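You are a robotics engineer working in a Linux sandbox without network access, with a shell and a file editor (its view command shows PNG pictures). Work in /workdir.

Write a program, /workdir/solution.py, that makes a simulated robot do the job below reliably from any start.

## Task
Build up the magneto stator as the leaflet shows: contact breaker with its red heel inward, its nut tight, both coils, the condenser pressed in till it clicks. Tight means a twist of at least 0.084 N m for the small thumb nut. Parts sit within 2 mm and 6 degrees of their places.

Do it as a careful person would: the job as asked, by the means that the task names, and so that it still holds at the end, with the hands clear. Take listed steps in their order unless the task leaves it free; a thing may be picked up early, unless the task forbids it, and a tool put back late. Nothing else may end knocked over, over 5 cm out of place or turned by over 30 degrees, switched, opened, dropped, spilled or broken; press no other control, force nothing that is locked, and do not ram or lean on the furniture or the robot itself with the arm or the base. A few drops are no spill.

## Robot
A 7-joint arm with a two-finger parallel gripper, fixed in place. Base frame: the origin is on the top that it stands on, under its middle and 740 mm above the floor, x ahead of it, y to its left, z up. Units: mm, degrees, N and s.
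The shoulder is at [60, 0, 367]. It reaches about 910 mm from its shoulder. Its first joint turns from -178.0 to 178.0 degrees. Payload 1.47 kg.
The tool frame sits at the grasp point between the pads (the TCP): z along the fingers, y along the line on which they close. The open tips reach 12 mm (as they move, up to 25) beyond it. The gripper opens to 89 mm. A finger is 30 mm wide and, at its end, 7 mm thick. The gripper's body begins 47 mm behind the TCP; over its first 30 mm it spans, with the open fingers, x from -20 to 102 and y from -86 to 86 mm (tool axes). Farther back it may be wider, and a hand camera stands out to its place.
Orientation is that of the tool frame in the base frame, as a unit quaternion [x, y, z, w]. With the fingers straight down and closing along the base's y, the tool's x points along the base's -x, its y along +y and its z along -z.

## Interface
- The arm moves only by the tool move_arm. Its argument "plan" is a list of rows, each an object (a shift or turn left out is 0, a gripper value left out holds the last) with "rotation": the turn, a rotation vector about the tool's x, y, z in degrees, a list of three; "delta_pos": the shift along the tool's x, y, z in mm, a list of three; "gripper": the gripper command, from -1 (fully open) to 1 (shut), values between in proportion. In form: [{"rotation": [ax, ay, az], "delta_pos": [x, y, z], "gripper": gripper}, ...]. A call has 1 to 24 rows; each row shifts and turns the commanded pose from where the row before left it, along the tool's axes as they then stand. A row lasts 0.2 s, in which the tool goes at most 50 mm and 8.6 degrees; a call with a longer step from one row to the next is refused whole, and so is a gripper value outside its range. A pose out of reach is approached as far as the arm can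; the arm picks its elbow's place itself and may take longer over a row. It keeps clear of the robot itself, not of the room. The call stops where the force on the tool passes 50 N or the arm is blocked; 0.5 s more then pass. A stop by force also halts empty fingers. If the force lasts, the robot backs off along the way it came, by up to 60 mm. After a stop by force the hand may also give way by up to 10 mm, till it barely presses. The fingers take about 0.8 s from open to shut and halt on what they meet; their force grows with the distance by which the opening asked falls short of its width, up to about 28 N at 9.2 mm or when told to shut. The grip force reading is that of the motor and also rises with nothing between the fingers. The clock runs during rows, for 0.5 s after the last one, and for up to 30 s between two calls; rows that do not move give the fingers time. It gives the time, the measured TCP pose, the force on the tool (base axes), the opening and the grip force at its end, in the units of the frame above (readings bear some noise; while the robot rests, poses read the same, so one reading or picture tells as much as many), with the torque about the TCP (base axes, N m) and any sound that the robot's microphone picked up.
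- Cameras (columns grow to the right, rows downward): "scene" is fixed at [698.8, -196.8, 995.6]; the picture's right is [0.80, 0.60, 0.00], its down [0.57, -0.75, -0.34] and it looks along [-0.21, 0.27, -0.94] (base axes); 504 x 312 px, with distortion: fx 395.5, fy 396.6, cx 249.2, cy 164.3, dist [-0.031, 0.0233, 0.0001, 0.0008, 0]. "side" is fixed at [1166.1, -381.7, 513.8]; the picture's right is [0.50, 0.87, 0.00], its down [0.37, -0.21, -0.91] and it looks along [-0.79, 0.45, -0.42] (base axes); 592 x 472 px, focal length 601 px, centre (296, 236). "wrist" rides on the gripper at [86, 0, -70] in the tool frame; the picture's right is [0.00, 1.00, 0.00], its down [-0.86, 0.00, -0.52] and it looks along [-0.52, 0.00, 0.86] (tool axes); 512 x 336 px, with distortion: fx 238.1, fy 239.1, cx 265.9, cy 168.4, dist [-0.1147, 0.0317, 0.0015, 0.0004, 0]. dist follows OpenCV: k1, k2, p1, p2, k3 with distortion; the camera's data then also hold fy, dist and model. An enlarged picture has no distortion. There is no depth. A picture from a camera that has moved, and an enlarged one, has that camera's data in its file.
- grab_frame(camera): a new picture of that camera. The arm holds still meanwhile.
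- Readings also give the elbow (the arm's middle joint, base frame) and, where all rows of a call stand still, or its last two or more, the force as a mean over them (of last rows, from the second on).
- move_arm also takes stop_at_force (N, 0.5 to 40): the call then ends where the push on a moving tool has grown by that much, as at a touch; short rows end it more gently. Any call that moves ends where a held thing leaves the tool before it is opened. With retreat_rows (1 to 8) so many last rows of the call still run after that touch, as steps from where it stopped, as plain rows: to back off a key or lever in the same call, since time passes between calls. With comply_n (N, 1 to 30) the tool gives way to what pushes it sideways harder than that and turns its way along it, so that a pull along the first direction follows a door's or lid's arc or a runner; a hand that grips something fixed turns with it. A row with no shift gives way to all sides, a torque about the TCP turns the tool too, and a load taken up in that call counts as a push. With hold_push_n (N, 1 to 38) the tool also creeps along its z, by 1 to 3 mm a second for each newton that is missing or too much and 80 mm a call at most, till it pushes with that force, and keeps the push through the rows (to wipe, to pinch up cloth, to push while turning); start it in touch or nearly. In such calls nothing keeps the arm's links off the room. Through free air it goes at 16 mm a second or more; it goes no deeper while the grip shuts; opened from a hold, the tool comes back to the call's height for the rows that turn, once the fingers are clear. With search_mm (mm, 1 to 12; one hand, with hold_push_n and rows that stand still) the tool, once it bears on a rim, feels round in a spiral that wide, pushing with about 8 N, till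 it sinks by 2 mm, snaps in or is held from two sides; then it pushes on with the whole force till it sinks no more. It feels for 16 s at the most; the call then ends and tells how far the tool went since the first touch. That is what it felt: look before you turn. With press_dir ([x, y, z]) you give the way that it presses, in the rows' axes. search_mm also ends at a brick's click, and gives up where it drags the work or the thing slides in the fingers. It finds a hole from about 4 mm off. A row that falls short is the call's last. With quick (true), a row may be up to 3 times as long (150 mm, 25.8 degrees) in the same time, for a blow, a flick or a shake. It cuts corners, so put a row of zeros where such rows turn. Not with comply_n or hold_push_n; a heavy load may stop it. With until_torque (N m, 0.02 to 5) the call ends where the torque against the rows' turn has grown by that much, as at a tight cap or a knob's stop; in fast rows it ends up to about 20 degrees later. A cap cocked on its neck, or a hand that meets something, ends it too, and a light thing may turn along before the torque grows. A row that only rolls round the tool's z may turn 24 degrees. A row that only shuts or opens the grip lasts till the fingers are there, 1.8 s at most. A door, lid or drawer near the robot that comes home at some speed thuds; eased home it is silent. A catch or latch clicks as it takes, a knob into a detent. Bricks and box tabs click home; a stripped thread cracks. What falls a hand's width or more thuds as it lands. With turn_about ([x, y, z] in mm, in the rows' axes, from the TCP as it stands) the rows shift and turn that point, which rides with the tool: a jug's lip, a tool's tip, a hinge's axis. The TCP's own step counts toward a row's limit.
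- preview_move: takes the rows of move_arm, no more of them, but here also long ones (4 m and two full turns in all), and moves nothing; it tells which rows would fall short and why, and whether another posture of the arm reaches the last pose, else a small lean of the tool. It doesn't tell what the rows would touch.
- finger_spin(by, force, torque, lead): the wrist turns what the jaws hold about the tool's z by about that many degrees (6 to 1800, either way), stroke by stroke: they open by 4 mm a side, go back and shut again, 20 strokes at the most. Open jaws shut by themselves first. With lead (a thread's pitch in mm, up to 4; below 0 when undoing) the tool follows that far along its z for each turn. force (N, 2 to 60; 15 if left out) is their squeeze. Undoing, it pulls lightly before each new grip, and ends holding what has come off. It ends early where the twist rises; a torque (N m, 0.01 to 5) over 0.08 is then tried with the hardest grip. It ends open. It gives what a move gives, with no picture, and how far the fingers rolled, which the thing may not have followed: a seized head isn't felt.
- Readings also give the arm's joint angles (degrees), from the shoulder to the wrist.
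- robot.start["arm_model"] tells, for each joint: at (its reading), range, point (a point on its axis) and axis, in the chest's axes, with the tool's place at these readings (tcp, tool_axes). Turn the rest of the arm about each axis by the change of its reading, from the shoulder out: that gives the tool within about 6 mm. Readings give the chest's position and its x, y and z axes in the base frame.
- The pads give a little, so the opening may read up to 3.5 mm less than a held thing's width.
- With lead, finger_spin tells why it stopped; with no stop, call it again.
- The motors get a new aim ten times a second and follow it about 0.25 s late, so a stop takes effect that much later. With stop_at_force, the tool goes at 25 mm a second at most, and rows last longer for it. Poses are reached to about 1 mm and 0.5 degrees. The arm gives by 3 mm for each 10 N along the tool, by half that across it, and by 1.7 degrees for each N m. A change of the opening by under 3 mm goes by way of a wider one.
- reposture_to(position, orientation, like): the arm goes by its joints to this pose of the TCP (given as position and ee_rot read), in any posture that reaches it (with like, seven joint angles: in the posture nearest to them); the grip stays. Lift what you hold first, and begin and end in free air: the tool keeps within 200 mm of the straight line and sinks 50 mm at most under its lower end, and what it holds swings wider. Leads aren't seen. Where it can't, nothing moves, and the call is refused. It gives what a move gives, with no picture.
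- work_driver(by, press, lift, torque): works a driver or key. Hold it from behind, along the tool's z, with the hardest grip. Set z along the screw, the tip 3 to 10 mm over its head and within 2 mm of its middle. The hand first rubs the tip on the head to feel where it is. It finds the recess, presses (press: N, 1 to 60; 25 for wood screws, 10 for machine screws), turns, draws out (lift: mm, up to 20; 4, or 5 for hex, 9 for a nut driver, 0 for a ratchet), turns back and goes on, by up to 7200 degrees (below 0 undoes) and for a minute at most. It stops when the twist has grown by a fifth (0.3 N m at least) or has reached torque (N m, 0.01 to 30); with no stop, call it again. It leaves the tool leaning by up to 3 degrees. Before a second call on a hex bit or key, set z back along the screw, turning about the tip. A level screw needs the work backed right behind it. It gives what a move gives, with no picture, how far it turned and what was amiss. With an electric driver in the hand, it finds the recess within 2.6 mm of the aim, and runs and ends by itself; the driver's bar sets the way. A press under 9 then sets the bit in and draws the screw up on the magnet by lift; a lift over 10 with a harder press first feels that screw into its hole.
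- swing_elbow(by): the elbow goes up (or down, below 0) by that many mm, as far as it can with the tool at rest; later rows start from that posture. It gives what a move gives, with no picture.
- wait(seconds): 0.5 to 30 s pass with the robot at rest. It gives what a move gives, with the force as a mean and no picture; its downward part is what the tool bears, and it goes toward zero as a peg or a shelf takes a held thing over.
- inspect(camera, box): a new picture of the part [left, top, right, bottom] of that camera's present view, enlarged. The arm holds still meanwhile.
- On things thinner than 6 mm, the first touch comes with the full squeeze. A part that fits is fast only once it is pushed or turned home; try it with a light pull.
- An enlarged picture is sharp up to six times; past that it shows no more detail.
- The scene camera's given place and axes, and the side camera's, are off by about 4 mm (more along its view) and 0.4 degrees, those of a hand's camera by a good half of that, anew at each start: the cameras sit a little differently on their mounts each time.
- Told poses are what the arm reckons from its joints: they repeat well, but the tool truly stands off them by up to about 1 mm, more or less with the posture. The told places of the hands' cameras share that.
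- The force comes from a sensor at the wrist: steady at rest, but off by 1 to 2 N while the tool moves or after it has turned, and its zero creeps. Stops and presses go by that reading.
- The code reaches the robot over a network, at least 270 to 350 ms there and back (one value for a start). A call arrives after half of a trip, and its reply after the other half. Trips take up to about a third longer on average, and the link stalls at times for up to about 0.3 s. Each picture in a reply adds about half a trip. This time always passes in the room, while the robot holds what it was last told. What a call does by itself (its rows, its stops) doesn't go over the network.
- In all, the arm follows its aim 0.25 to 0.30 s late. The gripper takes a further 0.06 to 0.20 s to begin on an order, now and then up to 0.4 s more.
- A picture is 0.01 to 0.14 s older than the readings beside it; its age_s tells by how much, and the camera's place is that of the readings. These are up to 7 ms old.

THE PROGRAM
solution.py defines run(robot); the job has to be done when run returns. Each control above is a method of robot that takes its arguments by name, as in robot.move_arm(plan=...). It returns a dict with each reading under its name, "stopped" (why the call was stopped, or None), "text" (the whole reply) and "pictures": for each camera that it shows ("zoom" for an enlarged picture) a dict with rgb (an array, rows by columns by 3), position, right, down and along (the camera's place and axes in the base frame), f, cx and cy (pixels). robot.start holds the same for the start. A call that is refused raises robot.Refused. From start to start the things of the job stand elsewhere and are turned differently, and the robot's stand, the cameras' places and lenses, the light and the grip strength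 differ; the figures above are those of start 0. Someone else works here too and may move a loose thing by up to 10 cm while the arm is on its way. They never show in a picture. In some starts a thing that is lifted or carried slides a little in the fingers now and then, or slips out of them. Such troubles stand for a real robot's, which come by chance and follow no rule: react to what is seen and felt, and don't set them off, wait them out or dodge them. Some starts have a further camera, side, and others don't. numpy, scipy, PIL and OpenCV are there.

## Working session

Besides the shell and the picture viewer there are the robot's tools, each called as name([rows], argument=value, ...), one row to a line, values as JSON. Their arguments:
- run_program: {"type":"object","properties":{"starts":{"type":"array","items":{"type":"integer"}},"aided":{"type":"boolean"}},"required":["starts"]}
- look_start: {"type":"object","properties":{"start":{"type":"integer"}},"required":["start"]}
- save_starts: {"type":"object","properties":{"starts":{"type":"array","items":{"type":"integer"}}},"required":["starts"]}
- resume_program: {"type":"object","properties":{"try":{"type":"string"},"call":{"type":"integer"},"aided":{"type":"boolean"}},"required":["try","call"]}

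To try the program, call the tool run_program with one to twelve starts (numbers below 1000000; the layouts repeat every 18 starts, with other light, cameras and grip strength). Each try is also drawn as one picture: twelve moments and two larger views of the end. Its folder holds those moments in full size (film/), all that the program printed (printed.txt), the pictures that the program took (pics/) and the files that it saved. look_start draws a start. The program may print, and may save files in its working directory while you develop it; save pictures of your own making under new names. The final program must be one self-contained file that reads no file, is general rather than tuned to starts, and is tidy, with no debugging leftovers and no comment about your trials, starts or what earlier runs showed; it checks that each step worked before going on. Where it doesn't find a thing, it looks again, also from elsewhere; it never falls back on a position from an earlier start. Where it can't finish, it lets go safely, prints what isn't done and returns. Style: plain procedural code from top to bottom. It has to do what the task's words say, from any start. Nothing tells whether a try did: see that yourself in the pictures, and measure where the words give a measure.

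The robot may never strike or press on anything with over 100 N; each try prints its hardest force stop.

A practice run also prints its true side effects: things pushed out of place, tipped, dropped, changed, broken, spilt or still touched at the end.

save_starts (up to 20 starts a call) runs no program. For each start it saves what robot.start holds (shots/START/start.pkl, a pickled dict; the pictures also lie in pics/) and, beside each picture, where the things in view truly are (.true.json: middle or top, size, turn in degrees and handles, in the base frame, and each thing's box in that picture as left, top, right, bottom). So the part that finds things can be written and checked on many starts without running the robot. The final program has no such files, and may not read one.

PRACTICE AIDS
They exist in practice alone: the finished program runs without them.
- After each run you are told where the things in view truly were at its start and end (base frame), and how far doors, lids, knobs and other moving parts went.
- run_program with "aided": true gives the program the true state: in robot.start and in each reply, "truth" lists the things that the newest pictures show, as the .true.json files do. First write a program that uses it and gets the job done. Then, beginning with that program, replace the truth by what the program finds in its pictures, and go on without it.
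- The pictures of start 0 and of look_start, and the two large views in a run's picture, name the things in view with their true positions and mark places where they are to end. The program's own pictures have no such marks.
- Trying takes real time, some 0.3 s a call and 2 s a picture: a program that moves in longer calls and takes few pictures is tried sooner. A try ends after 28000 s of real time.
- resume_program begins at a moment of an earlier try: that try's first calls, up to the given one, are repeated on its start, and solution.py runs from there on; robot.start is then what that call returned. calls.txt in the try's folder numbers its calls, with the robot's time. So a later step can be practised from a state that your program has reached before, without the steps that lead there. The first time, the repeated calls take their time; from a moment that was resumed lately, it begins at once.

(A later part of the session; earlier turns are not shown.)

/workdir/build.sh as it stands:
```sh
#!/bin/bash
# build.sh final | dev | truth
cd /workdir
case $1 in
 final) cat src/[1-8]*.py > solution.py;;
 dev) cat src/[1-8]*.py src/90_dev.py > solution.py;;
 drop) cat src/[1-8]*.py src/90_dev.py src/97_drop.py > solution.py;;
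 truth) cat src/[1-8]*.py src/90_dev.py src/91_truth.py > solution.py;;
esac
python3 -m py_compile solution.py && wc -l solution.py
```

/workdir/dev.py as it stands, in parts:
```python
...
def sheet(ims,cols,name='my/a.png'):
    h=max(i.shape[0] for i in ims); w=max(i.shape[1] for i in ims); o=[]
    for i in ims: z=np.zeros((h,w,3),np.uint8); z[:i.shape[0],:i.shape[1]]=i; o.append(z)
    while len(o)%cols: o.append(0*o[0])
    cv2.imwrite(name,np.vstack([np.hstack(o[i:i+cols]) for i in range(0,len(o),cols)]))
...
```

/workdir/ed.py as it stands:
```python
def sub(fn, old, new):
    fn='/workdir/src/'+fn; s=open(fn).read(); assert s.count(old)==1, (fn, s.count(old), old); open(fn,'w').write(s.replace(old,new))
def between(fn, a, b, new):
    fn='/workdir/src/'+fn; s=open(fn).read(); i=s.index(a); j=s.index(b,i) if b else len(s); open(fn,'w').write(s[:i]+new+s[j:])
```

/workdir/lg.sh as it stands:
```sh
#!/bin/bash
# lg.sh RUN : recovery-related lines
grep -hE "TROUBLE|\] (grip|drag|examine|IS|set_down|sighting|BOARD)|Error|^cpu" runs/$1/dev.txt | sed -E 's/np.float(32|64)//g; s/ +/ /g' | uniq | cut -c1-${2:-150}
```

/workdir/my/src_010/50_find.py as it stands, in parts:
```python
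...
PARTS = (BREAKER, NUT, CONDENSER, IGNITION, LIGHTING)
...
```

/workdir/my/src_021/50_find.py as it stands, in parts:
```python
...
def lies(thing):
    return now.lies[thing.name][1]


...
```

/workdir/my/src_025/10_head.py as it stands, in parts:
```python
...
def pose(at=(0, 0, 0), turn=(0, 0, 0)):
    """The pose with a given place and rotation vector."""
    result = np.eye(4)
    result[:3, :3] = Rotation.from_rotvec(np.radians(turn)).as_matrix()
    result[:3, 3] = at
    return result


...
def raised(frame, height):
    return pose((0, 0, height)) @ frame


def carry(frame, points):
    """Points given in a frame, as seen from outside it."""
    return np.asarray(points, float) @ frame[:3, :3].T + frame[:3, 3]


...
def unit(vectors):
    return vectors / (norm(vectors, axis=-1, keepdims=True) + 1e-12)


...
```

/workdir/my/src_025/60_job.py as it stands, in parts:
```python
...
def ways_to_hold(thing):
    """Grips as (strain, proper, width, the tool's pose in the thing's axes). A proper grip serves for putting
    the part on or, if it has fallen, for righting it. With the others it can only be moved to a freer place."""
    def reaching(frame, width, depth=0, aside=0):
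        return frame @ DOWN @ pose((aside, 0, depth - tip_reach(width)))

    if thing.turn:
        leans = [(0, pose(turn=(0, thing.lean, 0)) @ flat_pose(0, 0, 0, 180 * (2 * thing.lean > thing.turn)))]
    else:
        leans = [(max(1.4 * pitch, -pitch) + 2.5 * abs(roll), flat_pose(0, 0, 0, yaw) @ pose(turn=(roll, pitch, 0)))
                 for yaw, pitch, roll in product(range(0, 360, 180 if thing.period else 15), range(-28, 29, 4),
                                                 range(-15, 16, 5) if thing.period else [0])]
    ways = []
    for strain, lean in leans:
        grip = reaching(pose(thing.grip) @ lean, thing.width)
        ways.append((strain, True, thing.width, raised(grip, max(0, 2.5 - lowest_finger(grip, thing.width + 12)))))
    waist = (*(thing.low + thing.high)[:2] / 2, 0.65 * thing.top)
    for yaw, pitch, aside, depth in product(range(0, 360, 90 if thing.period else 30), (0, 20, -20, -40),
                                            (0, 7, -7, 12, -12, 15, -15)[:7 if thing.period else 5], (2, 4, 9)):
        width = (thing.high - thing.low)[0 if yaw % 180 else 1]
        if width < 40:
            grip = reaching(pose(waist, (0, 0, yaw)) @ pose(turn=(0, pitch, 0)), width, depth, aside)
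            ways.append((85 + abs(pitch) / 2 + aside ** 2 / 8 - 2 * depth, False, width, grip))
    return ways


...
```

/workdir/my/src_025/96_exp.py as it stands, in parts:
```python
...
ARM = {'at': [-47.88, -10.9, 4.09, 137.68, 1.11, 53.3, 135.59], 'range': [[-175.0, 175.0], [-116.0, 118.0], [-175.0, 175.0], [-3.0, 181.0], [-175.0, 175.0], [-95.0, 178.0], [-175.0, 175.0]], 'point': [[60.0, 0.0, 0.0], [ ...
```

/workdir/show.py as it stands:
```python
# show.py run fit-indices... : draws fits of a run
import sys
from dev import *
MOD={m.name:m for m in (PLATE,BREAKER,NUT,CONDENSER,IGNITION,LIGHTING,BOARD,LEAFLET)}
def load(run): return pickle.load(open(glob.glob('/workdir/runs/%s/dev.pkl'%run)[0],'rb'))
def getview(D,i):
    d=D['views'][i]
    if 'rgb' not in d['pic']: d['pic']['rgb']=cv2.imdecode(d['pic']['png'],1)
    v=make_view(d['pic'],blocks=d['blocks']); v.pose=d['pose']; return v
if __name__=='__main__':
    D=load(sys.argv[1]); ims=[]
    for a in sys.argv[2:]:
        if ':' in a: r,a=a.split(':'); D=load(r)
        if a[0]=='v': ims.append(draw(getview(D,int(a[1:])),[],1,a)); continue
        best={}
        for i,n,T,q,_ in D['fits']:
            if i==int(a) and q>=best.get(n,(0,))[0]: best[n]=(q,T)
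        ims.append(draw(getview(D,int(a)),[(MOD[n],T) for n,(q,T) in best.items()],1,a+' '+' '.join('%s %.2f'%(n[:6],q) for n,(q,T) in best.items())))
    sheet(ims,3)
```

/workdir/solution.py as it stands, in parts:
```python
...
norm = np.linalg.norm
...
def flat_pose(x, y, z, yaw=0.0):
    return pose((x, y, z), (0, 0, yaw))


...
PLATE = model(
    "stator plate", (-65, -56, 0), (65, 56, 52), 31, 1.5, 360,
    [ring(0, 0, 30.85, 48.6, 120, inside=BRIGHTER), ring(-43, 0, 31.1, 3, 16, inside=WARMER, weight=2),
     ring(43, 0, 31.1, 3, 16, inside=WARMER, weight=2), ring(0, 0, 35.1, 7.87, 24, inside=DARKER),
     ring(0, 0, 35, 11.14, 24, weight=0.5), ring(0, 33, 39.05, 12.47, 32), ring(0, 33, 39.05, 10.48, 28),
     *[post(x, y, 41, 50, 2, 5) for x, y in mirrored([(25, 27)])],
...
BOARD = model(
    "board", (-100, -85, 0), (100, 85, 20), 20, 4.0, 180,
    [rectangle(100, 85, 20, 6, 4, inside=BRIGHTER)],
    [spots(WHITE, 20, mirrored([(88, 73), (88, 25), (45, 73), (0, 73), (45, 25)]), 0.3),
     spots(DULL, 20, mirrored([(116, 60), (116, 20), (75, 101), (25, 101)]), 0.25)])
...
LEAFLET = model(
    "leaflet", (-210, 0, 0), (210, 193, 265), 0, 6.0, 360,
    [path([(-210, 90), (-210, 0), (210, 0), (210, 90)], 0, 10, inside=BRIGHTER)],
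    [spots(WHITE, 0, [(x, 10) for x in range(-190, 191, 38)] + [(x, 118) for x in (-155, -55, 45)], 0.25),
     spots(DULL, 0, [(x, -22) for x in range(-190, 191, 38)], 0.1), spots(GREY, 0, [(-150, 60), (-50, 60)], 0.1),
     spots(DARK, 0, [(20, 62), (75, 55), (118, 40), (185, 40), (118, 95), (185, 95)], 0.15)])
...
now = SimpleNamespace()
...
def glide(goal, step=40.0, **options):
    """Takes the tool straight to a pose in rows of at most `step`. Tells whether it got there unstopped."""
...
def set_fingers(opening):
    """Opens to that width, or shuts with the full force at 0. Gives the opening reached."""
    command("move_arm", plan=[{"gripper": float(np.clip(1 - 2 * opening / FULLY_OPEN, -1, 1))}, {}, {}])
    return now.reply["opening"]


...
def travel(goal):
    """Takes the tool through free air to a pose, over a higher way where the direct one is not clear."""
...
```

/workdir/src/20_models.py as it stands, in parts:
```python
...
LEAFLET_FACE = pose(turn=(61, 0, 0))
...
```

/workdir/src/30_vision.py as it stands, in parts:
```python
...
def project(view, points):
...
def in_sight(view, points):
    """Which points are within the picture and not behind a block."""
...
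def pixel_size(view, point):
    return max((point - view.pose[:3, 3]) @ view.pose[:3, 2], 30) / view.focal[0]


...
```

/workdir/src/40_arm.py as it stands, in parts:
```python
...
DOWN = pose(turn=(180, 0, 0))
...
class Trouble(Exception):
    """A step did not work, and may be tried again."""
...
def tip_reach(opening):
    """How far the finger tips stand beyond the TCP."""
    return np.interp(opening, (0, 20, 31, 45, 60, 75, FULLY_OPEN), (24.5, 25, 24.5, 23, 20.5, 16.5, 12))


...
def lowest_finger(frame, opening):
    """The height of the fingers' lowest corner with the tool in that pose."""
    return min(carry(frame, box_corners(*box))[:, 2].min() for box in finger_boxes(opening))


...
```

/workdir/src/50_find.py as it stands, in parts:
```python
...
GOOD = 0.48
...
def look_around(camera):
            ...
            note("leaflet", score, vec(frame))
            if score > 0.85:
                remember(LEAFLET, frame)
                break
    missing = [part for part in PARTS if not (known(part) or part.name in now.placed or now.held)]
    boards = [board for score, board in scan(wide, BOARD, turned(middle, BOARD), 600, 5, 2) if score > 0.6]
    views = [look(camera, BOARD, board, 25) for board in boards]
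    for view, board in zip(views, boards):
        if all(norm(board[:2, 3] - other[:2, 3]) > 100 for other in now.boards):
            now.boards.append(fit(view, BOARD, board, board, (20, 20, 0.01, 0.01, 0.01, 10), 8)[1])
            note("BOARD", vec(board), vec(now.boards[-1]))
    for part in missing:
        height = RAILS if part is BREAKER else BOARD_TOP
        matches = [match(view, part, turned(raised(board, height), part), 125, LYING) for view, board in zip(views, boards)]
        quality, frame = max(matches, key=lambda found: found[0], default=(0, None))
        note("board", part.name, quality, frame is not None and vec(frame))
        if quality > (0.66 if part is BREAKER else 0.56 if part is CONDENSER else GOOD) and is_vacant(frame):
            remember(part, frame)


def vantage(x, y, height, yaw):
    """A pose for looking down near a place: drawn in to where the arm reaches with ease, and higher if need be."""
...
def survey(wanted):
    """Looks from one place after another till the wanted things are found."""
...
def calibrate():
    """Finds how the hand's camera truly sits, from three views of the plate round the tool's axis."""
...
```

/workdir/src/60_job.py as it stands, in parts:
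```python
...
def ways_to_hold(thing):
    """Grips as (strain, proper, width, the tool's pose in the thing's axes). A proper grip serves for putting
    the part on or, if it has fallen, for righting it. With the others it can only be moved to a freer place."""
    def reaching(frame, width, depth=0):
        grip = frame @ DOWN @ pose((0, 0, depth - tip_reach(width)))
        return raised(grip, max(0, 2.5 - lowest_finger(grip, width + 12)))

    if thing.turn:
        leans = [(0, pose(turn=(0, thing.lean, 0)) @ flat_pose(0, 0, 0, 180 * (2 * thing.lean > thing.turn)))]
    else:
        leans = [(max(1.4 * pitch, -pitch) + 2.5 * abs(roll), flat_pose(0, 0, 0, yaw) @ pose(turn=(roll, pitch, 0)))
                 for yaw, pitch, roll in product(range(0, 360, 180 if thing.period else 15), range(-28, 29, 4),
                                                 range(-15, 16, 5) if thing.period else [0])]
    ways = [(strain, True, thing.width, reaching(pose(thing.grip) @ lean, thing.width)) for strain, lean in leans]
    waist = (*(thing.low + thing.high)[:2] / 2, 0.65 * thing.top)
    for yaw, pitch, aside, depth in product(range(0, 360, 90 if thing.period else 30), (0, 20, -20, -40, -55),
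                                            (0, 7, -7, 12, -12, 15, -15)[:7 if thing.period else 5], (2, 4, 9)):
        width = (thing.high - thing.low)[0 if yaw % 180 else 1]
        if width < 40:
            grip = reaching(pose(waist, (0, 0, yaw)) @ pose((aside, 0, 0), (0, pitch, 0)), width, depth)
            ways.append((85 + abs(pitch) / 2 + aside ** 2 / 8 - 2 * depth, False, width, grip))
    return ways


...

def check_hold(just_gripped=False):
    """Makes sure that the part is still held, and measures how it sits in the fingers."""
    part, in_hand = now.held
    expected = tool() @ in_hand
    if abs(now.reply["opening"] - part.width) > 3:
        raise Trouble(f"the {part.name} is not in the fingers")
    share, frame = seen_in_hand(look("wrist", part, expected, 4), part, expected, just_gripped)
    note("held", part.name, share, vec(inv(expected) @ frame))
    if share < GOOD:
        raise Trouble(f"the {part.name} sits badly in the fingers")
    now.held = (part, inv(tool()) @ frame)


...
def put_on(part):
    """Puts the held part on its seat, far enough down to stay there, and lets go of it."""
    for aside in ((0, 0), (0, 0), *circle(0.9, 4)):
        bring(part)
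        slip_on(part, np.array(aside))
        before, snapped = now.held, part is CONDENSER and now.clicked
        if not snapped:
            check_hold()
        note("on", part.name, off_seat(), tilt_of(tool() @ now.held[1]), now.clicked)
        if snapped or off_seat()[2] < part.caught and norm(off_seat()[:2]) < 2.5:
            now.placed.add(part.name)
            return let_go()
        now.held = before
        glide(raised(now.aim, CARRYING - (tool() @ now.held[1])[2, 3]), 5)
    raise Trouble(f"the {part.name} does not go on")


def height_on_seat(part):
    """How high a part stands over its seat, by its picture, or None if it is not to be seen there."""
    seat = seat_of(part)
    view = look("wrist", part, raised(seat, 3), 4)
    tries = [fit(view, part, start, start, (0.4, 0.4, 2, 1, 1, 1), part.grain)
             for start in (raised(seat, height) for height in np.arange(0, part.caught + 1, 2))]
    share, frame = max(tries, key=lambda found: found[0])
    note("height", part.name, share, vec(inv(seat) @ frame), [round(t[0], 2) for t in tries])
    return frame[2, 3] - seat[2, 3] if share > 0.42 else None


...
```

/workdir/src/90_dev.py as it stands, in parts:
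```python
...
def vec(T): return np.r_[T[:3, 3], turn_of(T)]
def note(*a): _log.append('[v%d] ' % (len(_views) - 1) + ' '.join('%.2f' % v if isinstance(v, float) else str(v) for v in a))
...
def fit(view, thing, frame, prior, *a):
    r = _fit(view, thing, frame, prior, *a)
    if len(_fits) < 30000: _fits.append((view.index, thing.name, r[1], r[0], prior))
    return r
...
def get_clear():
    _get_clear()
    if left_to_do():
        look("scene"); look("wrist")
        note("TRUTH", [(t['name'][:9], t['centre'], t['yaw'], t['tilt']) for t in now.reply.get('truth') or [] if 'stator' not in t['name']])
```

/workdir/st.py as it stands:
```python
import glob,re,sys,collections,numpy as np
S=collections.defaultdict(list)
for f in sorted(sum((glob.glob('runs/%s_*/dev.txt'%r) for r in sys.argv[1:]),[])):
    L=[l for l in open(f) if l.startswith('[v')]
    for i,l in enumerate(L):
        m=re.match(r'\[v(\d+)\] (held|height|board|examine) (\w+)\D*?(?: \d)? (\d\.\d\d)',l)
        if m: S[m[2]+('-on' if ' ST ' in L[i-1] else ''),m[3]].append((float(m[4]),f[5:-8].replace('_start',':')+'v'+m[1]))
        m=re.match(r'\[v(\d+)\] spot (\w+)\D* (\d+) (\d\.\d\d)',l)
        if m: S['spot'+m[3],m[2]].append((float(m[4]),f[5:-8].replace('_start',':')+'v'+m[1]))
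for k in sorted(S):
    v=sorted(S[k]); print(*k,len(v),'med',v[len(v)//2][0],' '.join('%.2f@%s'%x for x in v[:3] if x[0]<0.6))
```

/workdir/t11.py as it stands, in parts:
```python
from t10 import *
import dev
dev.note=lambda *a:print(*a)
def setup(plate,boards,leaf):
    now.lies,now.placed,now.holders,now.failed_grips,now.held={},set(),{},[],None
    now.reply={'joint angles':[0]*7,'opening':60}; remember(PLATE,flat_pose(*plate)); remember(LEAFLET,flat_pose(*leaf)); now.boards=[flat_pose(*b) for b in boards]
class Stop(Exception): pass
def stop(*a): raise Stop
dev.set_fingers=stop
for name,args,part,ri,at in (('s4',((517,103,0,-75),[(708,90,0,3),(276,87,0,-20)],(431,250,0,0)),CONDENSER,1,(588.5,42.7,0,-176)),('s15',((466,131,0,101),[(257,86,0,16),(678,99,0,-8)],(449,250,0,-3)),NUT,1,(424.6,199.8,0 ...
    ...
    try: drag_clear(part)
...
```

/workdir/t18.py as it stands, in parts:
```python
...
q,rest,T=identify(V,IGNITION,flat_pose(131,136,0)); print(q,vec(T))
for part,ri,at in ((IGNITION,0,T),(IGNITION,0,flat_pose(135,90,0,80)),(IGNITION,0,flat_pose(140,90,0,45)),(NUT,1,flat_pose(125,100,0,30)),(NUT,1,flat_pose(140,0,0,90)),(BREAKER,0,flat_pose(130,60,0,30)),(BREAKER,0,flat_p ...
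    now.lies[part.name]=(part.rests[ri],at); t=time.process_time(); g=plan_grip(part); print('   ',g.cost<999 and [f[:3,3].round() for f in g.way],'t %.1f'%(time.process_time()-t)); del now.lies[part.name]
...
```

```bash
cd /workdir && python3 - <<'E'
from ed import *
between('60_job.py','    def reaching(frame','    if thing.turn:','''    def reaching(frame, width, depth=0, aside=0):
        return frame @ DOWN @ pose((aside, 0, depth - tip_reach(width)))

''')
sub('60_job.py','''    ways = [(strain, True, thing.width, reaching(pose(thing.grip) @ lean, thing.width)) for strain, lean in leans]
''','''    ways = []
    for strain, lean in leans:
        grip = reaching(pose(thing.grip) @ lean, thing.width)
        ways.append((strain, True, thing.width, raised(grip, max(0, 2.5 - lowest_finger(grip, thing.width + 12)))))
''')
sub('60_job.py','''        width = (thing.high - thing.low)[0 if yaw % 180 else 1]
        if width < 40:
            grip = reaching(pose(waist, (0, 0, yaw)) @ pose((aside, 0, 0), (0, pitch, 0)), width, depth)
''','''        length, width = (thing.high - thing.low)[[1, 0] if yaw % 180 else [0, 1]]
        if width < 40:
            nearer = np.clip(length / 2 - 7, 0, 12) * (pitch < -50)
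            grip = reaching(pose(waist, (0, 0, yaw)) @ pose((-nearer, 0, 0), (0, pitch, 0)), width, depth, aside)
''')
sub('60_job.py','def check_hold(just_gripped=False):','def check_hold(just_gripped=False, good=0.42):')
sub('60_job.py','''    if share < GOOD:
        raise Trouble(f"the {part.name} sits badly''','''    if share < good:
        raise Trouble(f"the {part.name} sits badly''')
sub('60_job.py','''        if not snapped:
            check_hold()''','''        if not snapped:
            check_hold(good=0.3)''')
sub('60_job.py','if share > 0.42 else None','if share > 0.4 else None')
E
python3 t18.py | sed -E 's/np.float(32|64)//g; s/array//g; s/ +/ /g' | tail -n +3;  python3 t11.py | sed -E 's/np.float(32|64)//g; s/array//g; s/ +/ /g' | grep grip; grep -n "" runs/025_start55/calls.txt | sed -n '1,3p'; grep -nE " 77[3-9]\.| 78[0-3]\." runs/025_start55/calls.txt | cut -c1-140; grep -hE "BOARD|mounting|leaflet" runs/025_start55/dev.txt | head -5
```

```text
grip ignition coil 145.43042370152403 (55, False, 0, (38.0), ([ 9., 37., 15., 147., 13., 50., -170.]))
 [([151., 126., 28.]), ([151., 126., 52.]), ([217., 126., 52.]), ([217., 126., 106.])] t 1.6
grip ignition coil inf False
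 False t 1.2
grip ignition coil 448.91197320188195 (55, False, 0, (32.0), ([ 27., 38., 15., 141., -12., 58., -169.]))
 [([161., 107., 28.]), ([161., 107., 52.]), ([205., 107., 52.]), ([205., 107., 106.])] t 1.4
grip thumb nut 391.13033413521026 (58, False, 86, 25, ([ 21., 39., 15., 142., -3., 57., -169.]))
 [([141., 109., 28.]), ([141., 109., 52.]), ([182., 109., 52.]), ([182., 109., 106.])] t 1.4
grip thumb nut 166.71570244493304 (55, False, 0, (33.0), ([ -21., 35., 15., 151., -15., 51., -168.]))
 [([152., -0., 29.]), ([152., -0., 53.]), ([175., -0., 53.]), ([175., -0., 107.])] t 1.2
grip contact breaker 418.26200084928286 (55, False, 0, (30.5), ([ 15., 36., 15., 148., -10., 53., -169.]))
 [([145., 73., 29.]), ([145., 73., 53.]), ([183., 73., 53.]), ([183., 73., 107.])] t 2.0
grip contact breaker 220.56466621937955 (55, False, 0, (42.0), ([126., 45., -15., 122., 2., 69., 168.]))
 [([ 10., 243., 29.]), ([ 10., 243., 53.]), ([ 10., 270., 53.]), ([ 10., 270., 107.])] t 1.8
grip ignition coil 9.187945739836811 (4, True, 0, 32, ([ 68., 12., 0., 166., 69., 4., -158.]))
 [([194., 191., 51.]), ([197., 190., 109.])] t 0.1
grip ignition coil 145.43042370152403 (55, False, 0, (38.0), ([ 9., 37., 15., 147., 13., 50., -170.]))
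[ 26.6 -3. 28.19 -0. -125. -0. ]
[(5, (0.11))] [(4, (0.95))]
[(0, (0.2))] []
[] []
[] []
grip condenser 426.1687836552829 (40, False, 0, (30.0), ([ 5., 49., 0., 135., 1., -44., 0.]))
grip thumb nut 141.5387938509079 (0, False, 0, (27.0), ([ 30., 31., 0., 136., 0., 13., 129.]))
grip contact breaker 132.95139839838956 (20, False, 0, (41.9), ([ 28., 29., 0., 132., 20., 36., 18.]))
1:1 1.0 s move_arm
2:2 1.3 s inspect
3:3 2.3 s inspect
354:354 773.1 s inspect
355:355 775.2 s move_arm
356:356 775.6 s inspect
357:357 777.0 s move_arm
358:358 778.9 s move_arm
359:359 780.0 s move_arm
360:360 780.4 s inspect
361:361 780.9 s inspect
362:362 783.0 s move_arm
[v3] leaflet 0.98 [508.81 411.48   0.61   0.     0.   -12.13]
[v5] BOARD [677.26 247.96   0.     0.     0.     5.  ] [681.27 249.03  -0.     0.     0.     4.96]
[v5] BOARD [237.26 232.96   0.     0.     0.    15.  ] [236.92 233.95   0.     0.     0.    16.46]
[v8] mounting [-1.29  1.48  2.66  0.01 -0.01  0.01] 0.39 [ 0.15 -1.41  0.  ]
[v180] BOARD [ 252.71 -184.15    0.      0.      0.     90.  ] [ 251.55 -180.91    0.     -0.      0.     89.76]
```

```bash
cd /workdir && python3 - <<'E'
from ed import *
sub('50_find.py','''        if all(norm(board[:2, 3] - other[:2, 3]) > 100 for other in now.boards):
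            now.boards.append(fit(view, BOARD, board, board, (20, 20, 0.01, 0.01, 0.01, 10), 8)[1])
            note("BOARD", vec(board), vec(now.boards[-1]))
''','''        share, board = fit(view, BOARD, board, board, (20, 20, 0.01, 0.01, 0.01, 10), 8)
        note("BOARD", share, vec(board))
        if share > 0.5 and len(now.boards) < 2 and all(norm(board[:2, 3] - other[:2, 3]) > 100 for other in now.boards):
            now.boards.append(board)
''')
E
python3 - <<'E'
import glob,pickle,re
from show import *
for r in sorted(glob.glob('runs/025_*')):
    D=load(r[5:]); print(r[-2:],[(i,round(q,2)) for i,n,T,q,_ in D['fits'] if n=='board' and (i<12 or i==180 or i==179)][:6],end=' ')
E
cat > src/98_resume.py <<'E'

_run2, _bearings = run, take_bearings
def take_bearings():
    if PRESET:
        n, near = PRESET.pop()
        now.placed = {p.name for p in PARTS[:n]}; now.done = set(now.placed); now.clicked = n > 2
        get_clear(); set_fingers(60)
        glide(raised(now.aim, 100)); travel(vantage(400, -200, 340, 0))
        now.lost_near[PARTS[n].name] = flat_pose(*near, 0)
    survey([PLATE, LEAFLET]); travel(vantage(*lies(PLATE)[:2, 3], 340, -120)); calibrate()
def run(robot):
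    s = robot.start
    s["arm_model"] = ARM
    s["pictures"] = {c: robot.grab_frame(camera=c)["pictures"][c] for c in ("scene", "wrist")}
    _run2(robot)
E
grep "^ARM" src/96_exp.py >> src/98_resume.py
cat > res.sh <<'E'
#!/bin/bash
# res.sh N X Y : dev build that resumes with N parts done and the next one lost near X Y
cd /workdir; (cat src/[1-8]*.py src/90_dev.py src/98_resume.py; echo "PRESET = [($1, ($2, $3))]") > solution.py; python3 -m py_compile solution.py
E
chmod +x res.sh; ./res.sh 3 195 190
```

```text
54 [(4, 0.98), (5, 0.87)] 55 [(4, 0.99), (5, 0.98), (180, 0.41)] 56 [(4, 0.98), (5, 0.87)] 57 [(4, 0.98), (5, 0.99)] 58 [(4, 0.98), (5, 0.99)] 59 [(4, 0.99), (5, 1.0)] 60 [(4, 0.93), (5, 0.89)] 61 [(4, 0.95), (5, 0.58)] 62 [(4, 0.98), (5, 0.75)] 63 [(4, 0.96), (5, 0.0), (8, 0.99)] 64 [(4, 0.97), (5, 0.98)] 65 [(4, 0.98), (5, 0.93), (11, 0.96)] 
```

resume_program(try="025_start55", call=359)

```text
start 55: the program ran to its end; ended at 1875 s after 597 calls; force stops 0; side effects: none; picture: runs/026_start55/film.png
truly, at the start (base frame, mm): stator plate middle [453.0, 218.0, 26.0], turned 8.0 degrees; ignition coil middle [193.0, 194.0, 30.0], turned 67.0 degrees; lighting coil middle [709.0, 238.0, 30.0], turned 12.0 degrees; contact breaker middle [287.0, 218.0, 32.0], turned 25.0 degrees; small thumb nut middle [267.0, 287.0, 31.0], turned 17.0 degrees; condenser middle [692.0, 321.0, 34.0], turned -23.0 degrees; stator fittings board middle [690.0, 257.0, 10.0], turned 5.0 degrees; stator parts board middle [245.0, 239.0, 14.0], turned 17.0 degrees
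truly, at the end (base frame, mm): stator plate middle [454.0, 216.0, 26.0], turned 9.0 degrees; ignition coil middle [138.0, 17.0, 10.0], turned -108.0 degrees; lighting coil middle [709.0, 238.0, 30.0], turned 12.0 degrees; contact breaker middle [458.0, 190.0, 36.0], turned 8.0 degrees; small thumb nut middle [467.0, 187.0, 51.0], turned -79.0 degrees; condenser middle [449.0, 249.0, 45.0], turned -28.0 degrees; stator parts board middle [245.0, 239.0, 14.0], turned 17.0 degrees; stator fittings board middle [690.0, 257.0, 10.0], turned 5.0 degrees
Not done: ignition coil, lighting coil (the ignition coil cannot be got into a good grip).
```

```bash
cd /workdir; ./lg.sh 026_start55 | head -14; n=$(grep -n "grip ignition" runs/026_start55/dev.txt | head -1 | cut -d: -f1); sed -n "$n,$((n+26))p" runs/026_start55/dev.txt | cut -c1-200
```

```text
[v7] BOARD 0.99 [681.34 249.02 -0. 0. 0. 4.96]
[v7] BOARD 0.99 [236.84 233.96 0. 0. 0. 16.45]
[v20] sighting wrist 0 0.31 0.45 [397.8 233.2 10. 0. 0. 125. ]
[v28] sighting scene 1 0.44 0.85 [133.8 18.4 10. 0. 0. 70. ]
[v31] examine ignition coil 0 0.68 [141.43 20.93 -0.1 0. 0. -17.83]
[v32] grip ignition coil inf False
[v32] drag ignition coil 300 False
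[v32] grip ignition coil inf False
[v34] sighting wrist 0 0.64 0.72 [151.03 24.53 10. 0. 0. -15. ]
[v37] examine ignition coil 0 0.72 [140.97 21.15 -0.16 0. 0. -17.79]
[v38] grip ignition coil inf False
[v38] drag ignition coil 300 False
[v38] grip ignition coil inf False
[v40] sighting wrist 0 0.65 0.70 [150.57 23.55 10. 0. 0. -20. ]
[v32] grip ignition coil inf False
[v32] drag ignition coil 300 False
  > move_a3 t853 p[333.9, 59.4, 125.0] F[-0.3, 0.1, 0.2] Tz0.02 op60.5/0  
[v32] grip ignition coil inf False
  > repost t856 p[331.8, 69.7, 220.4] F[0.0, 0.3, -0.1] Tz-0.02 op60.5/0  
  > wait t858 p[331.6, 69.7, 220.3] F[0.1, 0.4, 0.2] Tz-0.01 op60.5/0  
[v34] sighting wrist 0 0.64 0.72 [151.03  24.53  10.     0.     0.   -15.  ]
  > repost t863 p[331.2, 71.2, 125.3] F[0.2, 0.3, 0.3] Tz-0.01 op60.5/0  
  > wait t864 p[331.2, 71.4, 125.4] F[-0.1, 0.2, 0.3] Tz0.01 op60.5/0  
  > repost t867 p[331.3, 71.6, 125.2] F[-0.1, 0.3, 0.3] Tz-0.01 op60.5/0  
  > wait t868 p[331.4, 71.5, 125.3] F[0.0, 0.2, 0.3] Tz0.0 op60.5/0  
  > repost t871 p[331.4, 71.6, 125.0] F[-0.3, 0.2, 0.1] Tz0.02 op60.5/0  
  > wait t872 p[331.5, 71.6, 125.0] F[-0.4, 0.2, 0.2] Tz0.02 op60.5/0  
[v37] identify ignition coil [(0, 0.72), (0, 0.48), (0, 0.72), (0, 0.48), (1, 0.45), (1, 0.45), (1, 0.46), (1, 0.46), (2, 0.38), (2, 0.38), (2, 0.34), (2, 0.34)]
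[v37] examine ignition coil 0 0.72 [140.97  21.15  -0.16   0.     0.   -17.79]
[v38] spot stator plate 120 0.07 [323.32 122.69   0.06   0.02   0.02  16.54]
[v38] grip ignition coil inf False
[v38] drag ignition coil 300 False
  > move_a3 t882 p[331.5, 71.6, 125.0] F[-0.2, 0.1, 0.2] Tz0.02 op60.5/0  
[v38] grip ignition coil inf False
  > repost t885 p[331.5, 70.7, 220.3] F[-0.1, 0.3, 0.1] Tz-0.01 op60.5/0  
  > wait t887 p[331.6, 70.7, 220.1] F[-0.1, 0.3, 0.2] Tz-0.01 op60.5/0  
[v40] sighting wrist 0 0.65 0.70 [150.57  23.55  10.     0.     0.   -20.  ]
  > repost t892 p[330.8, 70.6, 124.8] F[-0.2, 0.4, 0.3] Tz0.01 op60.5/0  
  > wait t893 p[331.1, 70.7, 125.1] F[-0.1, 0.3, 0.1] Tz0.0 op60.5/0  
  > repost t896 p[330.8, 70.9, 124.9] F[0.0, 0.3, 0.3] Tz0.0 op60.5/0  
  > wait t897 p[330.8, 70.8, 124.9] F[0.0, 0.4, 0.4] Tz0.0 op60.5/0  
```

```bash
cd /workdir && python3 show.py 026_start55 29 30 31 v32 v33 v27
```

```text
(no output)
```

View /workdir/my/a.png

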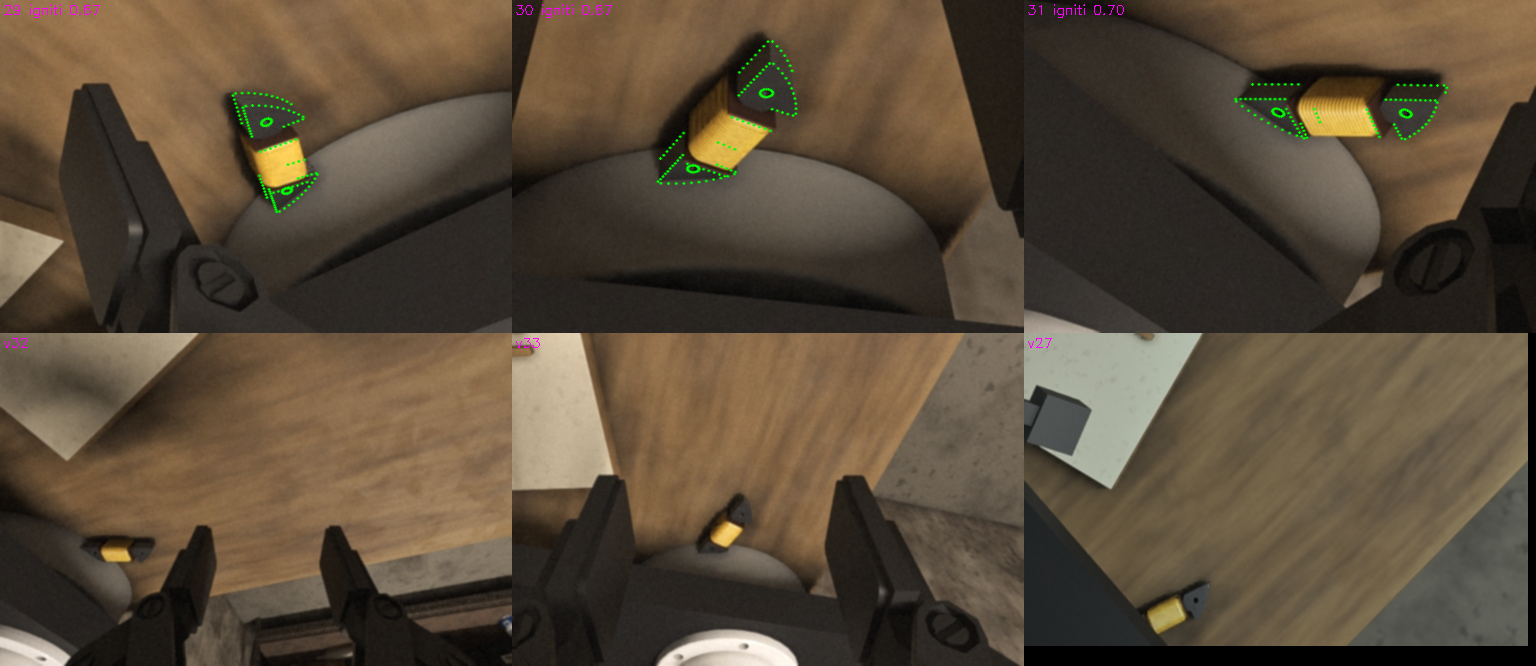

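```bash
cd /workdir && for f in runs/01[0-2]_*/dev.txt runs/02[0-5]_*/dev.txt; do if grep -q "left the tool\|op[0-9.]*/[0-9] .*XXX" $f; then echo "== $f"; grep -B2 -A12 -m2 "left the tool" $f | grep -E "left the tool|examine|TRUTH|held" | cut -c1-250 | head -5; fi; done 2>/dev/null | head -70; echo; grep -hE "op(1[0-9]|2[0-9])\.[0-9]/([0-9]|1[0-7]) " runs/025_*/dev.txt -H | grep -vE "op(19|2[0-9]|18)\.[0-9]/0 " | cut -c6-140 | head -20
```

```text
== runs/010_start14/dev.txt
[v50] held ignition coil 0.63 [ 0.37 -0.72  0.06 -0.48  0.14 -0.05] 0.61 [ 3.62 -1.   -2.71 -1.29 -1.47 -0.1 ]
  > repost t7667 p[562.2, 264.5, 111.6] F[0.1, -0.5, -0.5] Tz0.0 op0.0/18 the held thing left the tool; the commanded pose is now the measured one 
== runs/011_start34/dev.txt
  > move_a1 t100 p[311.7, -141.8, 111.8] F[0.0, 0.5, -0.2] Tz0.0 op0.0/23 stopped in row 1: the held thing left the tool; the commanded pose is now the measured one 
[v24] TRUTH [('ignition ', [274.0, -55.0, 30.0], 52.0, 0), ('lighting ', [605.0, -516.0, 30.0], 8.0, 0), ('contact b', [477.0, -233.0, 36.0], 127.0, 0), ('small thu', [323.0, -140.0, 27.0], -78.0, 90), ('condenser', [508.0, -447.0, 34.0], -112.0, 0)]
== runs/012_start36/dev.txt
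[v75] held lighting coil 0.81 [-0.02  0.1   0.5   0.49 -0.02 -0.04]
  > repost t629 p[516.1, 0.1, 109.0] F[0.2, 0.3, -0.2] Tz-0.01 op0.0/22 the held thing left the tool; the commanded pose is now the measured one 
[v77] TRUTH [('ignition ', [500.0, -50.0, 42.0], -106.0, 0), ('lighting ', [670.0, 70.0, 30.0], 117.0, 0), ('contact b', [533.0, -31.0, 36.0], 72.0, 0), ('small thu', [539.0, -24.0, 51.0], -43.0, 0), ('condenser', [476.0, -14.0, 45.0], -173.0, 0)]
== runs/012_start37/dev.txt
[v40] held thumb nut 0.61 [-0.18 -0.19 -0.13 -0.02  0.31 -0.  ]
  > repost t140 p[394.1, 225.1, 115.3] F[0.6, -3.2, -0.3] Tz0.02 op0.0/22 the held thing left the tool; the commanded pose is now the measured one 
[v42] TRUTH [('ignition ', [193.0, 194.0, 30.0], 67.0, 0), ('lighting ', [709.0, 238.0, 30.0], 12.0, 0), ('contact b', [480.0, 128.0, 36.0], 0.0, 0), ('small thu', [296.0, 280.0, 31.0], 29.0, 0), ('condenser', [692.0, 321.0, 34.0], -23.0, 0)]
[v65] held condenser 0.76 [-0.11  0.69  0.97 -0.04  0.05  0.01]
  > repost t427 p[518.4, 208.1, 117.7] F[-0.3, -0.9, -1.2] Tz0.0 op0.0/23 the held thing left the tool; the commanded pose is now the measured one 
== runs/012_start45/dev.txt
[v15] held contact breaker 0.81 [ 0.25  0.41 -0.19 -0.08 -0.29 -0.24]
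  > repost t63 p[482.3, 153.6, 109.6] F[-0.2, 0.3, 0.1] Tz0.02 op0.0/23 the held thing left the tool; the commanded pose is now the measured one 
[v17] TRUTH [('ignition ', [235.0, 140.0, 30.0], -55.0, 0), ('lighting ', [786.0, 61.0, 30.0], -86.0, 0), ('contact b', [423.0, 150.0, 5.0], -90.0, 0), ('small thu', [317.0, 158.0, 31.0], -4.0, 0), ('condenser', [669.0, 164.0, 34.0], 10.0, 0)]
== runs/012_start52/dev.txt
[v66] held lighting coil 0.75 [ 0.03  0.1   0.03 -0.01 -0.01 -0.11]
  > repost t813 p[463.3, -256.2, 112.3] F[-0.5, -0.4, -0.6] Tz0.03 op0.0/20 the held thing left the tool; the commanded pose is now the measured one 
[v68] TRUTH [('ignition ', [473.0, -272.0, 42.0], -53.0, 0), ('lighting ', [563.0, -354.0, 30.0], 47.0, 0), ('contact b', [477.0, -233.0, 36.0], 127.0, 0), ('small thu', [476.0, -224.0, 51.0], -74.0, 0), ('condenser', [430.0, -270.0, 45.0], 118.0, 0)

025_start55/dev.txt:  > move_a5 t775 p[197.7, 189.6, 109.7] F[0.3, 0.3, 0.1] Tz0.01 op20.0/1  
```

```bash
cd /workdir && python3 - <<'E'
from ed import *
between('40_arm.py',"# The robot's own stand",'SLAB =','''# The robot's own stand as solids: its slab, its foot and leg, the arm's column and a mast.
STAND = [((-135, -130, 65), (135, 220, 100), 0, 8), ((0, 0, 0), (0, 0, 3), 112, 2), ((0, 0, 0), (0, 0, 65), 80, 5),
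         ((60, 0, 65), (60, 0, 420), 65, 15), ((-100, 180, 65), (-100, 180, 1000), 40, 15)]
''')
E
sed -i 's/for part,ri,at in ((IGNITION,0,T),/for part,ri,at in ((IGNITION,0,flat_pose(141,21,0,-17.8)),/' t18.py; python3 t18.py | sed -E 's/np.float(32|64)//g; s/array//g; s/ +/ /g' | sed -n 3,4p; ./res.sh 3 160 60; grep -n "move_arm" runs/026_start55/calls.txt | sed -n 1,3p; sed -n 358,362p runs/026_start55/calls.txt
```

```text
grip ignition coil 131.13422203482352 (55, False, 0, (38.0), ([ -29., 36., 15., 150., -5., 50., -169.]))
 [([165., 10., 28.]), ([165., 10., 52.]), ([217., 10., 52.]), ([217., 10., 106.])] t 1.3
1:1 1.0 s move_arm
17:17 32.4 s move_arm
26:26 43.3 s move_arm
358 755.2 s move_arm
359 756.3 s move_arm
360 756.6 s grab_frame
361 757.2 s grab_frame
362 758.5 s move_arm
```

resume_program(try="025_start55", call=359)

```text
start 55: the program ran to its end; ended at 1025 s after 170 calls; force stops 0; side effects: none; picture: runs/027_start55/film.png
truly, at the start (base frame, mm): stator plate middle [453.0, 218.0, 26.0], turned 8.0 degrees; ignition coil middle [193.0, 194.0, 30.0], turned 67.0 degrees; lighting coil middle [709.0, 238.0, 30.0], turned 12.0 degrees; contact breaker middle [287.0, 218.0, 32.0], turned 25.0 degrees; small thumb nut middle [267.0, 287.0, 31.0], turned 17.0 degrees; condenser middle [692.0, 321.0, 34.0], turned -23.0 degrees; stator fittings board middle [690.0, 257.0, 10.0], turned 5.0 degrees; stator parts board middle [245.0, 239.0, 14.0], turned 17.0 degrees
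truly, at the end (base frame, mm): stator plate middle [454.0, 216.0, 26.0], turned 9.0 degrees; ignition coil middle [426.0, 212.0, 42.0], turned -171.0 degrees; lighting coil middle [481.0, 221.0, 42.0], turned 9.0 degrees; contact breaker middle [458.0, 190.0, 36.0], turned 8.0 degrees; small thumb nut middle [467.0, 187.0, 51.0], turned -79.0 degrees; condenser middle [449.0, 249.0, 45.0], turned -28.0 degrees; stator fittings board middle [690.0, 257.0, 10.0], turned 5.0 degrees; stator parts board middle [245.0, 239.0, 14.0], turned 17.0 degrees; stator leaflet middle [533.0, 512.0, 133.0], turned -10.0 degrees
```

```bash
cd /workdir; cp -r src my/src_027; ./build.sh dev; ./lg.sh 027_start55 | tail -12;  n=$(grep -n "grip ignition" runs/027_start55/dev.txt | head -1 | cut -d: -f1); sed -n "$((n+1)),$((n+18))p" runs/027_start55/dev.txt | cut -c1-150
```

```text
1583 solution.py
[v15] examine ignition coil 0 0.72 [141.69 21.13 -0.13 0. 0. -17.81]
[v16] grip ignition coil 129.53 (55, False, 0, (38.0), array([ -29., 36., 15., 150., -5., 50., -169.]))
[v16] set_down ignition coil 0 12.55 [236.14 285.09 20. 0. 0. -13.35] [ 32.15 41.88 0. 119.64 38.72 68.86 -165.77]
[v18] sighting wrist 0 0.75 0.64 [232.54 281.49 10. 0. 0. -10. ]
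[v19] sighting wrist 0 0.34 0.64 [275.74 255.09 10. 0. 0. 125. ]
[v20] sighting wrist 2 0.33 0.64 [174.94 298.29 10. 0. 0. 100. ]
[v23] examine ignition coil 0 0.79 [234.48 284.65 19.9 0. 0. -9. ]
[v24] grip ignition coil 0.07 (0, True, 0, 32, array([ 59., 18., 0., 155., 0., 7., -112.]))
[v33] grip lighting coil 4.14 (0, True, 0, 32, array([ 20., 63., 0., 65., 0., 51., -82.]))
[v35] grip lighting coil 9.97 (0, True, 0, 32, array([ 20., 67., 0., 59., 0., 54., -82.]))
[v37] grip lighting coil 9.91 (0, True, 0, 32, array([ 20., 67., 0., 59., 0., 54., -82.]))
cpu 21.8 wall 388
  > repost t823 p[217.2, 10.3, 106.2] F[-0.9, -0.5, -2.5] Tz0.02 op60.5/0  
  > wait t824 p[217.1, 10.3, 106.1] F[-1.0, -0.5, -2.4] Tz0.01 op60.5/0  
  > move_a3 t826 p[217.1, 10.3, 106.0] F[-0.9, -0.5, -2.4] Tz0.01 op38.4/0  
  > move_a1 t827 p[217.1, 10.3, 106.0] F[-0.9, -0.6, -2.4] Tz0.0 op38.4/0  
  > move_a11 t830 p[216.7, 10.1, 52.0] F[0.0, 0.1, 0.4] Tz0.01 op38.4/0  
  > move_a11 t834 p[166.3, 10.0, 52.3] F[0.2, 0.1, 0.1] Tz0.02 op38.4/0  
  > move_a5 t836 p[166.4, 10.3, 27.8] F[-0.2, -0.2, 0.2] Tz-0.02 op38.4/0  
  > move_a3 t837 p[166.2, 10.4, 28.0] F[-0.1, -0.3, 0.6] Tz-0.01 op25.5/28  
  > move_a3 t839 p[166.2, 10.1, 51.3] F[1.0, 1.2, -3.7] Tz-0.1 op25.5/28  
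  > move_a5 t841 p[217.0, 9.9, 51.9] F[-0.3, -0.1, -0.7] Tz-0.02 op25.5/28  
  > move_a5 t843 p[216.8, 10.1, 105.5] F[-0.1, -0.3, -0.7] Tz-0.04 op25.5/28  
[v16] set_down ignition coil 0 12.55 [236.14 285.09  20.     0.     0.   -13.35] [  32.15   41.88    0.    119.64   38.72   68.86 -165.77]
  > repost t846 p[260.8, 276.0, 105.7] F[-0.3, -0.5, -0.7] Tz-0.05 op25.5/28  
  > wait t848 p[261.1, 275.7, 105.9] F[-0.1, -0.4, -0.7] Tz-0.05 op25.5/28  
  > move_a6 t850 p[261.4, 276.5, 60.3] F[-0.1, 0.1, -0.8] Tz0.02 op25.5/28  
  > move_a20 t853 p[261.0, 276.3, 53.8] F[-0.1, -0.2, 0.6] Tz0.01 op25.5/28 stopped in row 9: the force on the tool changed by as much as was asked; t
  > move_a3 t854 p[261.0, 276.3, 53.7] F[0.0, 0.0, 0.1] Tz0.0 op31.5/0  
  > move_a3 t856 p[261.1, 276.0, 98.8] F[-0.1, 0.0, -0.1] Tz-0.02 op31.5/0  
```

```bash
cd /workdir && ls my | head -50 | tr '\n' ' '; ls runs/002_start0/pics runs/003_start0/pics | head -40 | tr '\n' ' '; cat > t19.py <<'E'
from show import *
ims=[]
for s in (54,57,61,62):
    D=load('025_start%d'%s); L=[l for l in open('runs/025_start%d/dev.txt'%s) if '] leaflet' in l][-1]
    v=np.array(L.split('[')[2].strip(' ]\n').split(),float); T=pose(v[:3],v[3:])@LEAFLET_FACE
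    g=carry(T,np.dstack([*np.meshgrid(np.arange(-215,215,.55),np.arange(310,-5,-.55)),np.zeros((573,782))]))
    best=None
    for i in range(len(D['views'])):
        w=getview(D,i); w.blocks=[]; c=g[::40,::40].reshape(-1,3); sh=in_sight(w,c).mean()
        n=T[:3,2]@unit(w.pose[:3,3]-g[286,391]); sc=sh*n/pixel_size(w,g[286,391])*(sh>.8)
        if best is None or sc>best[0]: best=(sc,w,i)
    ims.append(cv2.remap(best[1].rgb,project(best[1],g).astype(np.float32),None,cv2.INTER_CUBIC).clip(0,255).astype(np.uint8)[...,::-1])
sheet(ims,2)
E
python3 t19.py
```

```text
a.png b.png c.png fit1.pkl scenes0.png scenes1.png src_010 src_020 src_021 src_025 src_027 runs/002_start0/pics: 000_scene.json 000_scene.png 000_side.json 000_side.png 000_wrist.json 000_wrist.png 001_zoom.json 001_zoom.png 002_zoom.json 002_zoom.png 003_zoom.json 003_zoom.png 004_zoom.json 004_zoom.png 005_zoom.json 005_zoom.png 006_zoom.json 006_zoom.png 007_zoom.json 007_zoom.png 008_zoom.json 008_zoom.png 009_zoom.json 009_zoom.png 012_zoom.json 012_zoom.png 014_zoom.json 014_zoom.png 019_zoom.json 019_zoom.png 021_zoom.json 021_zoom.png 026_zoom.json 026_zoom.png 029_zoom.json 029_zoom.png  runs/003_start0/pics: 000_scene.json 
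```

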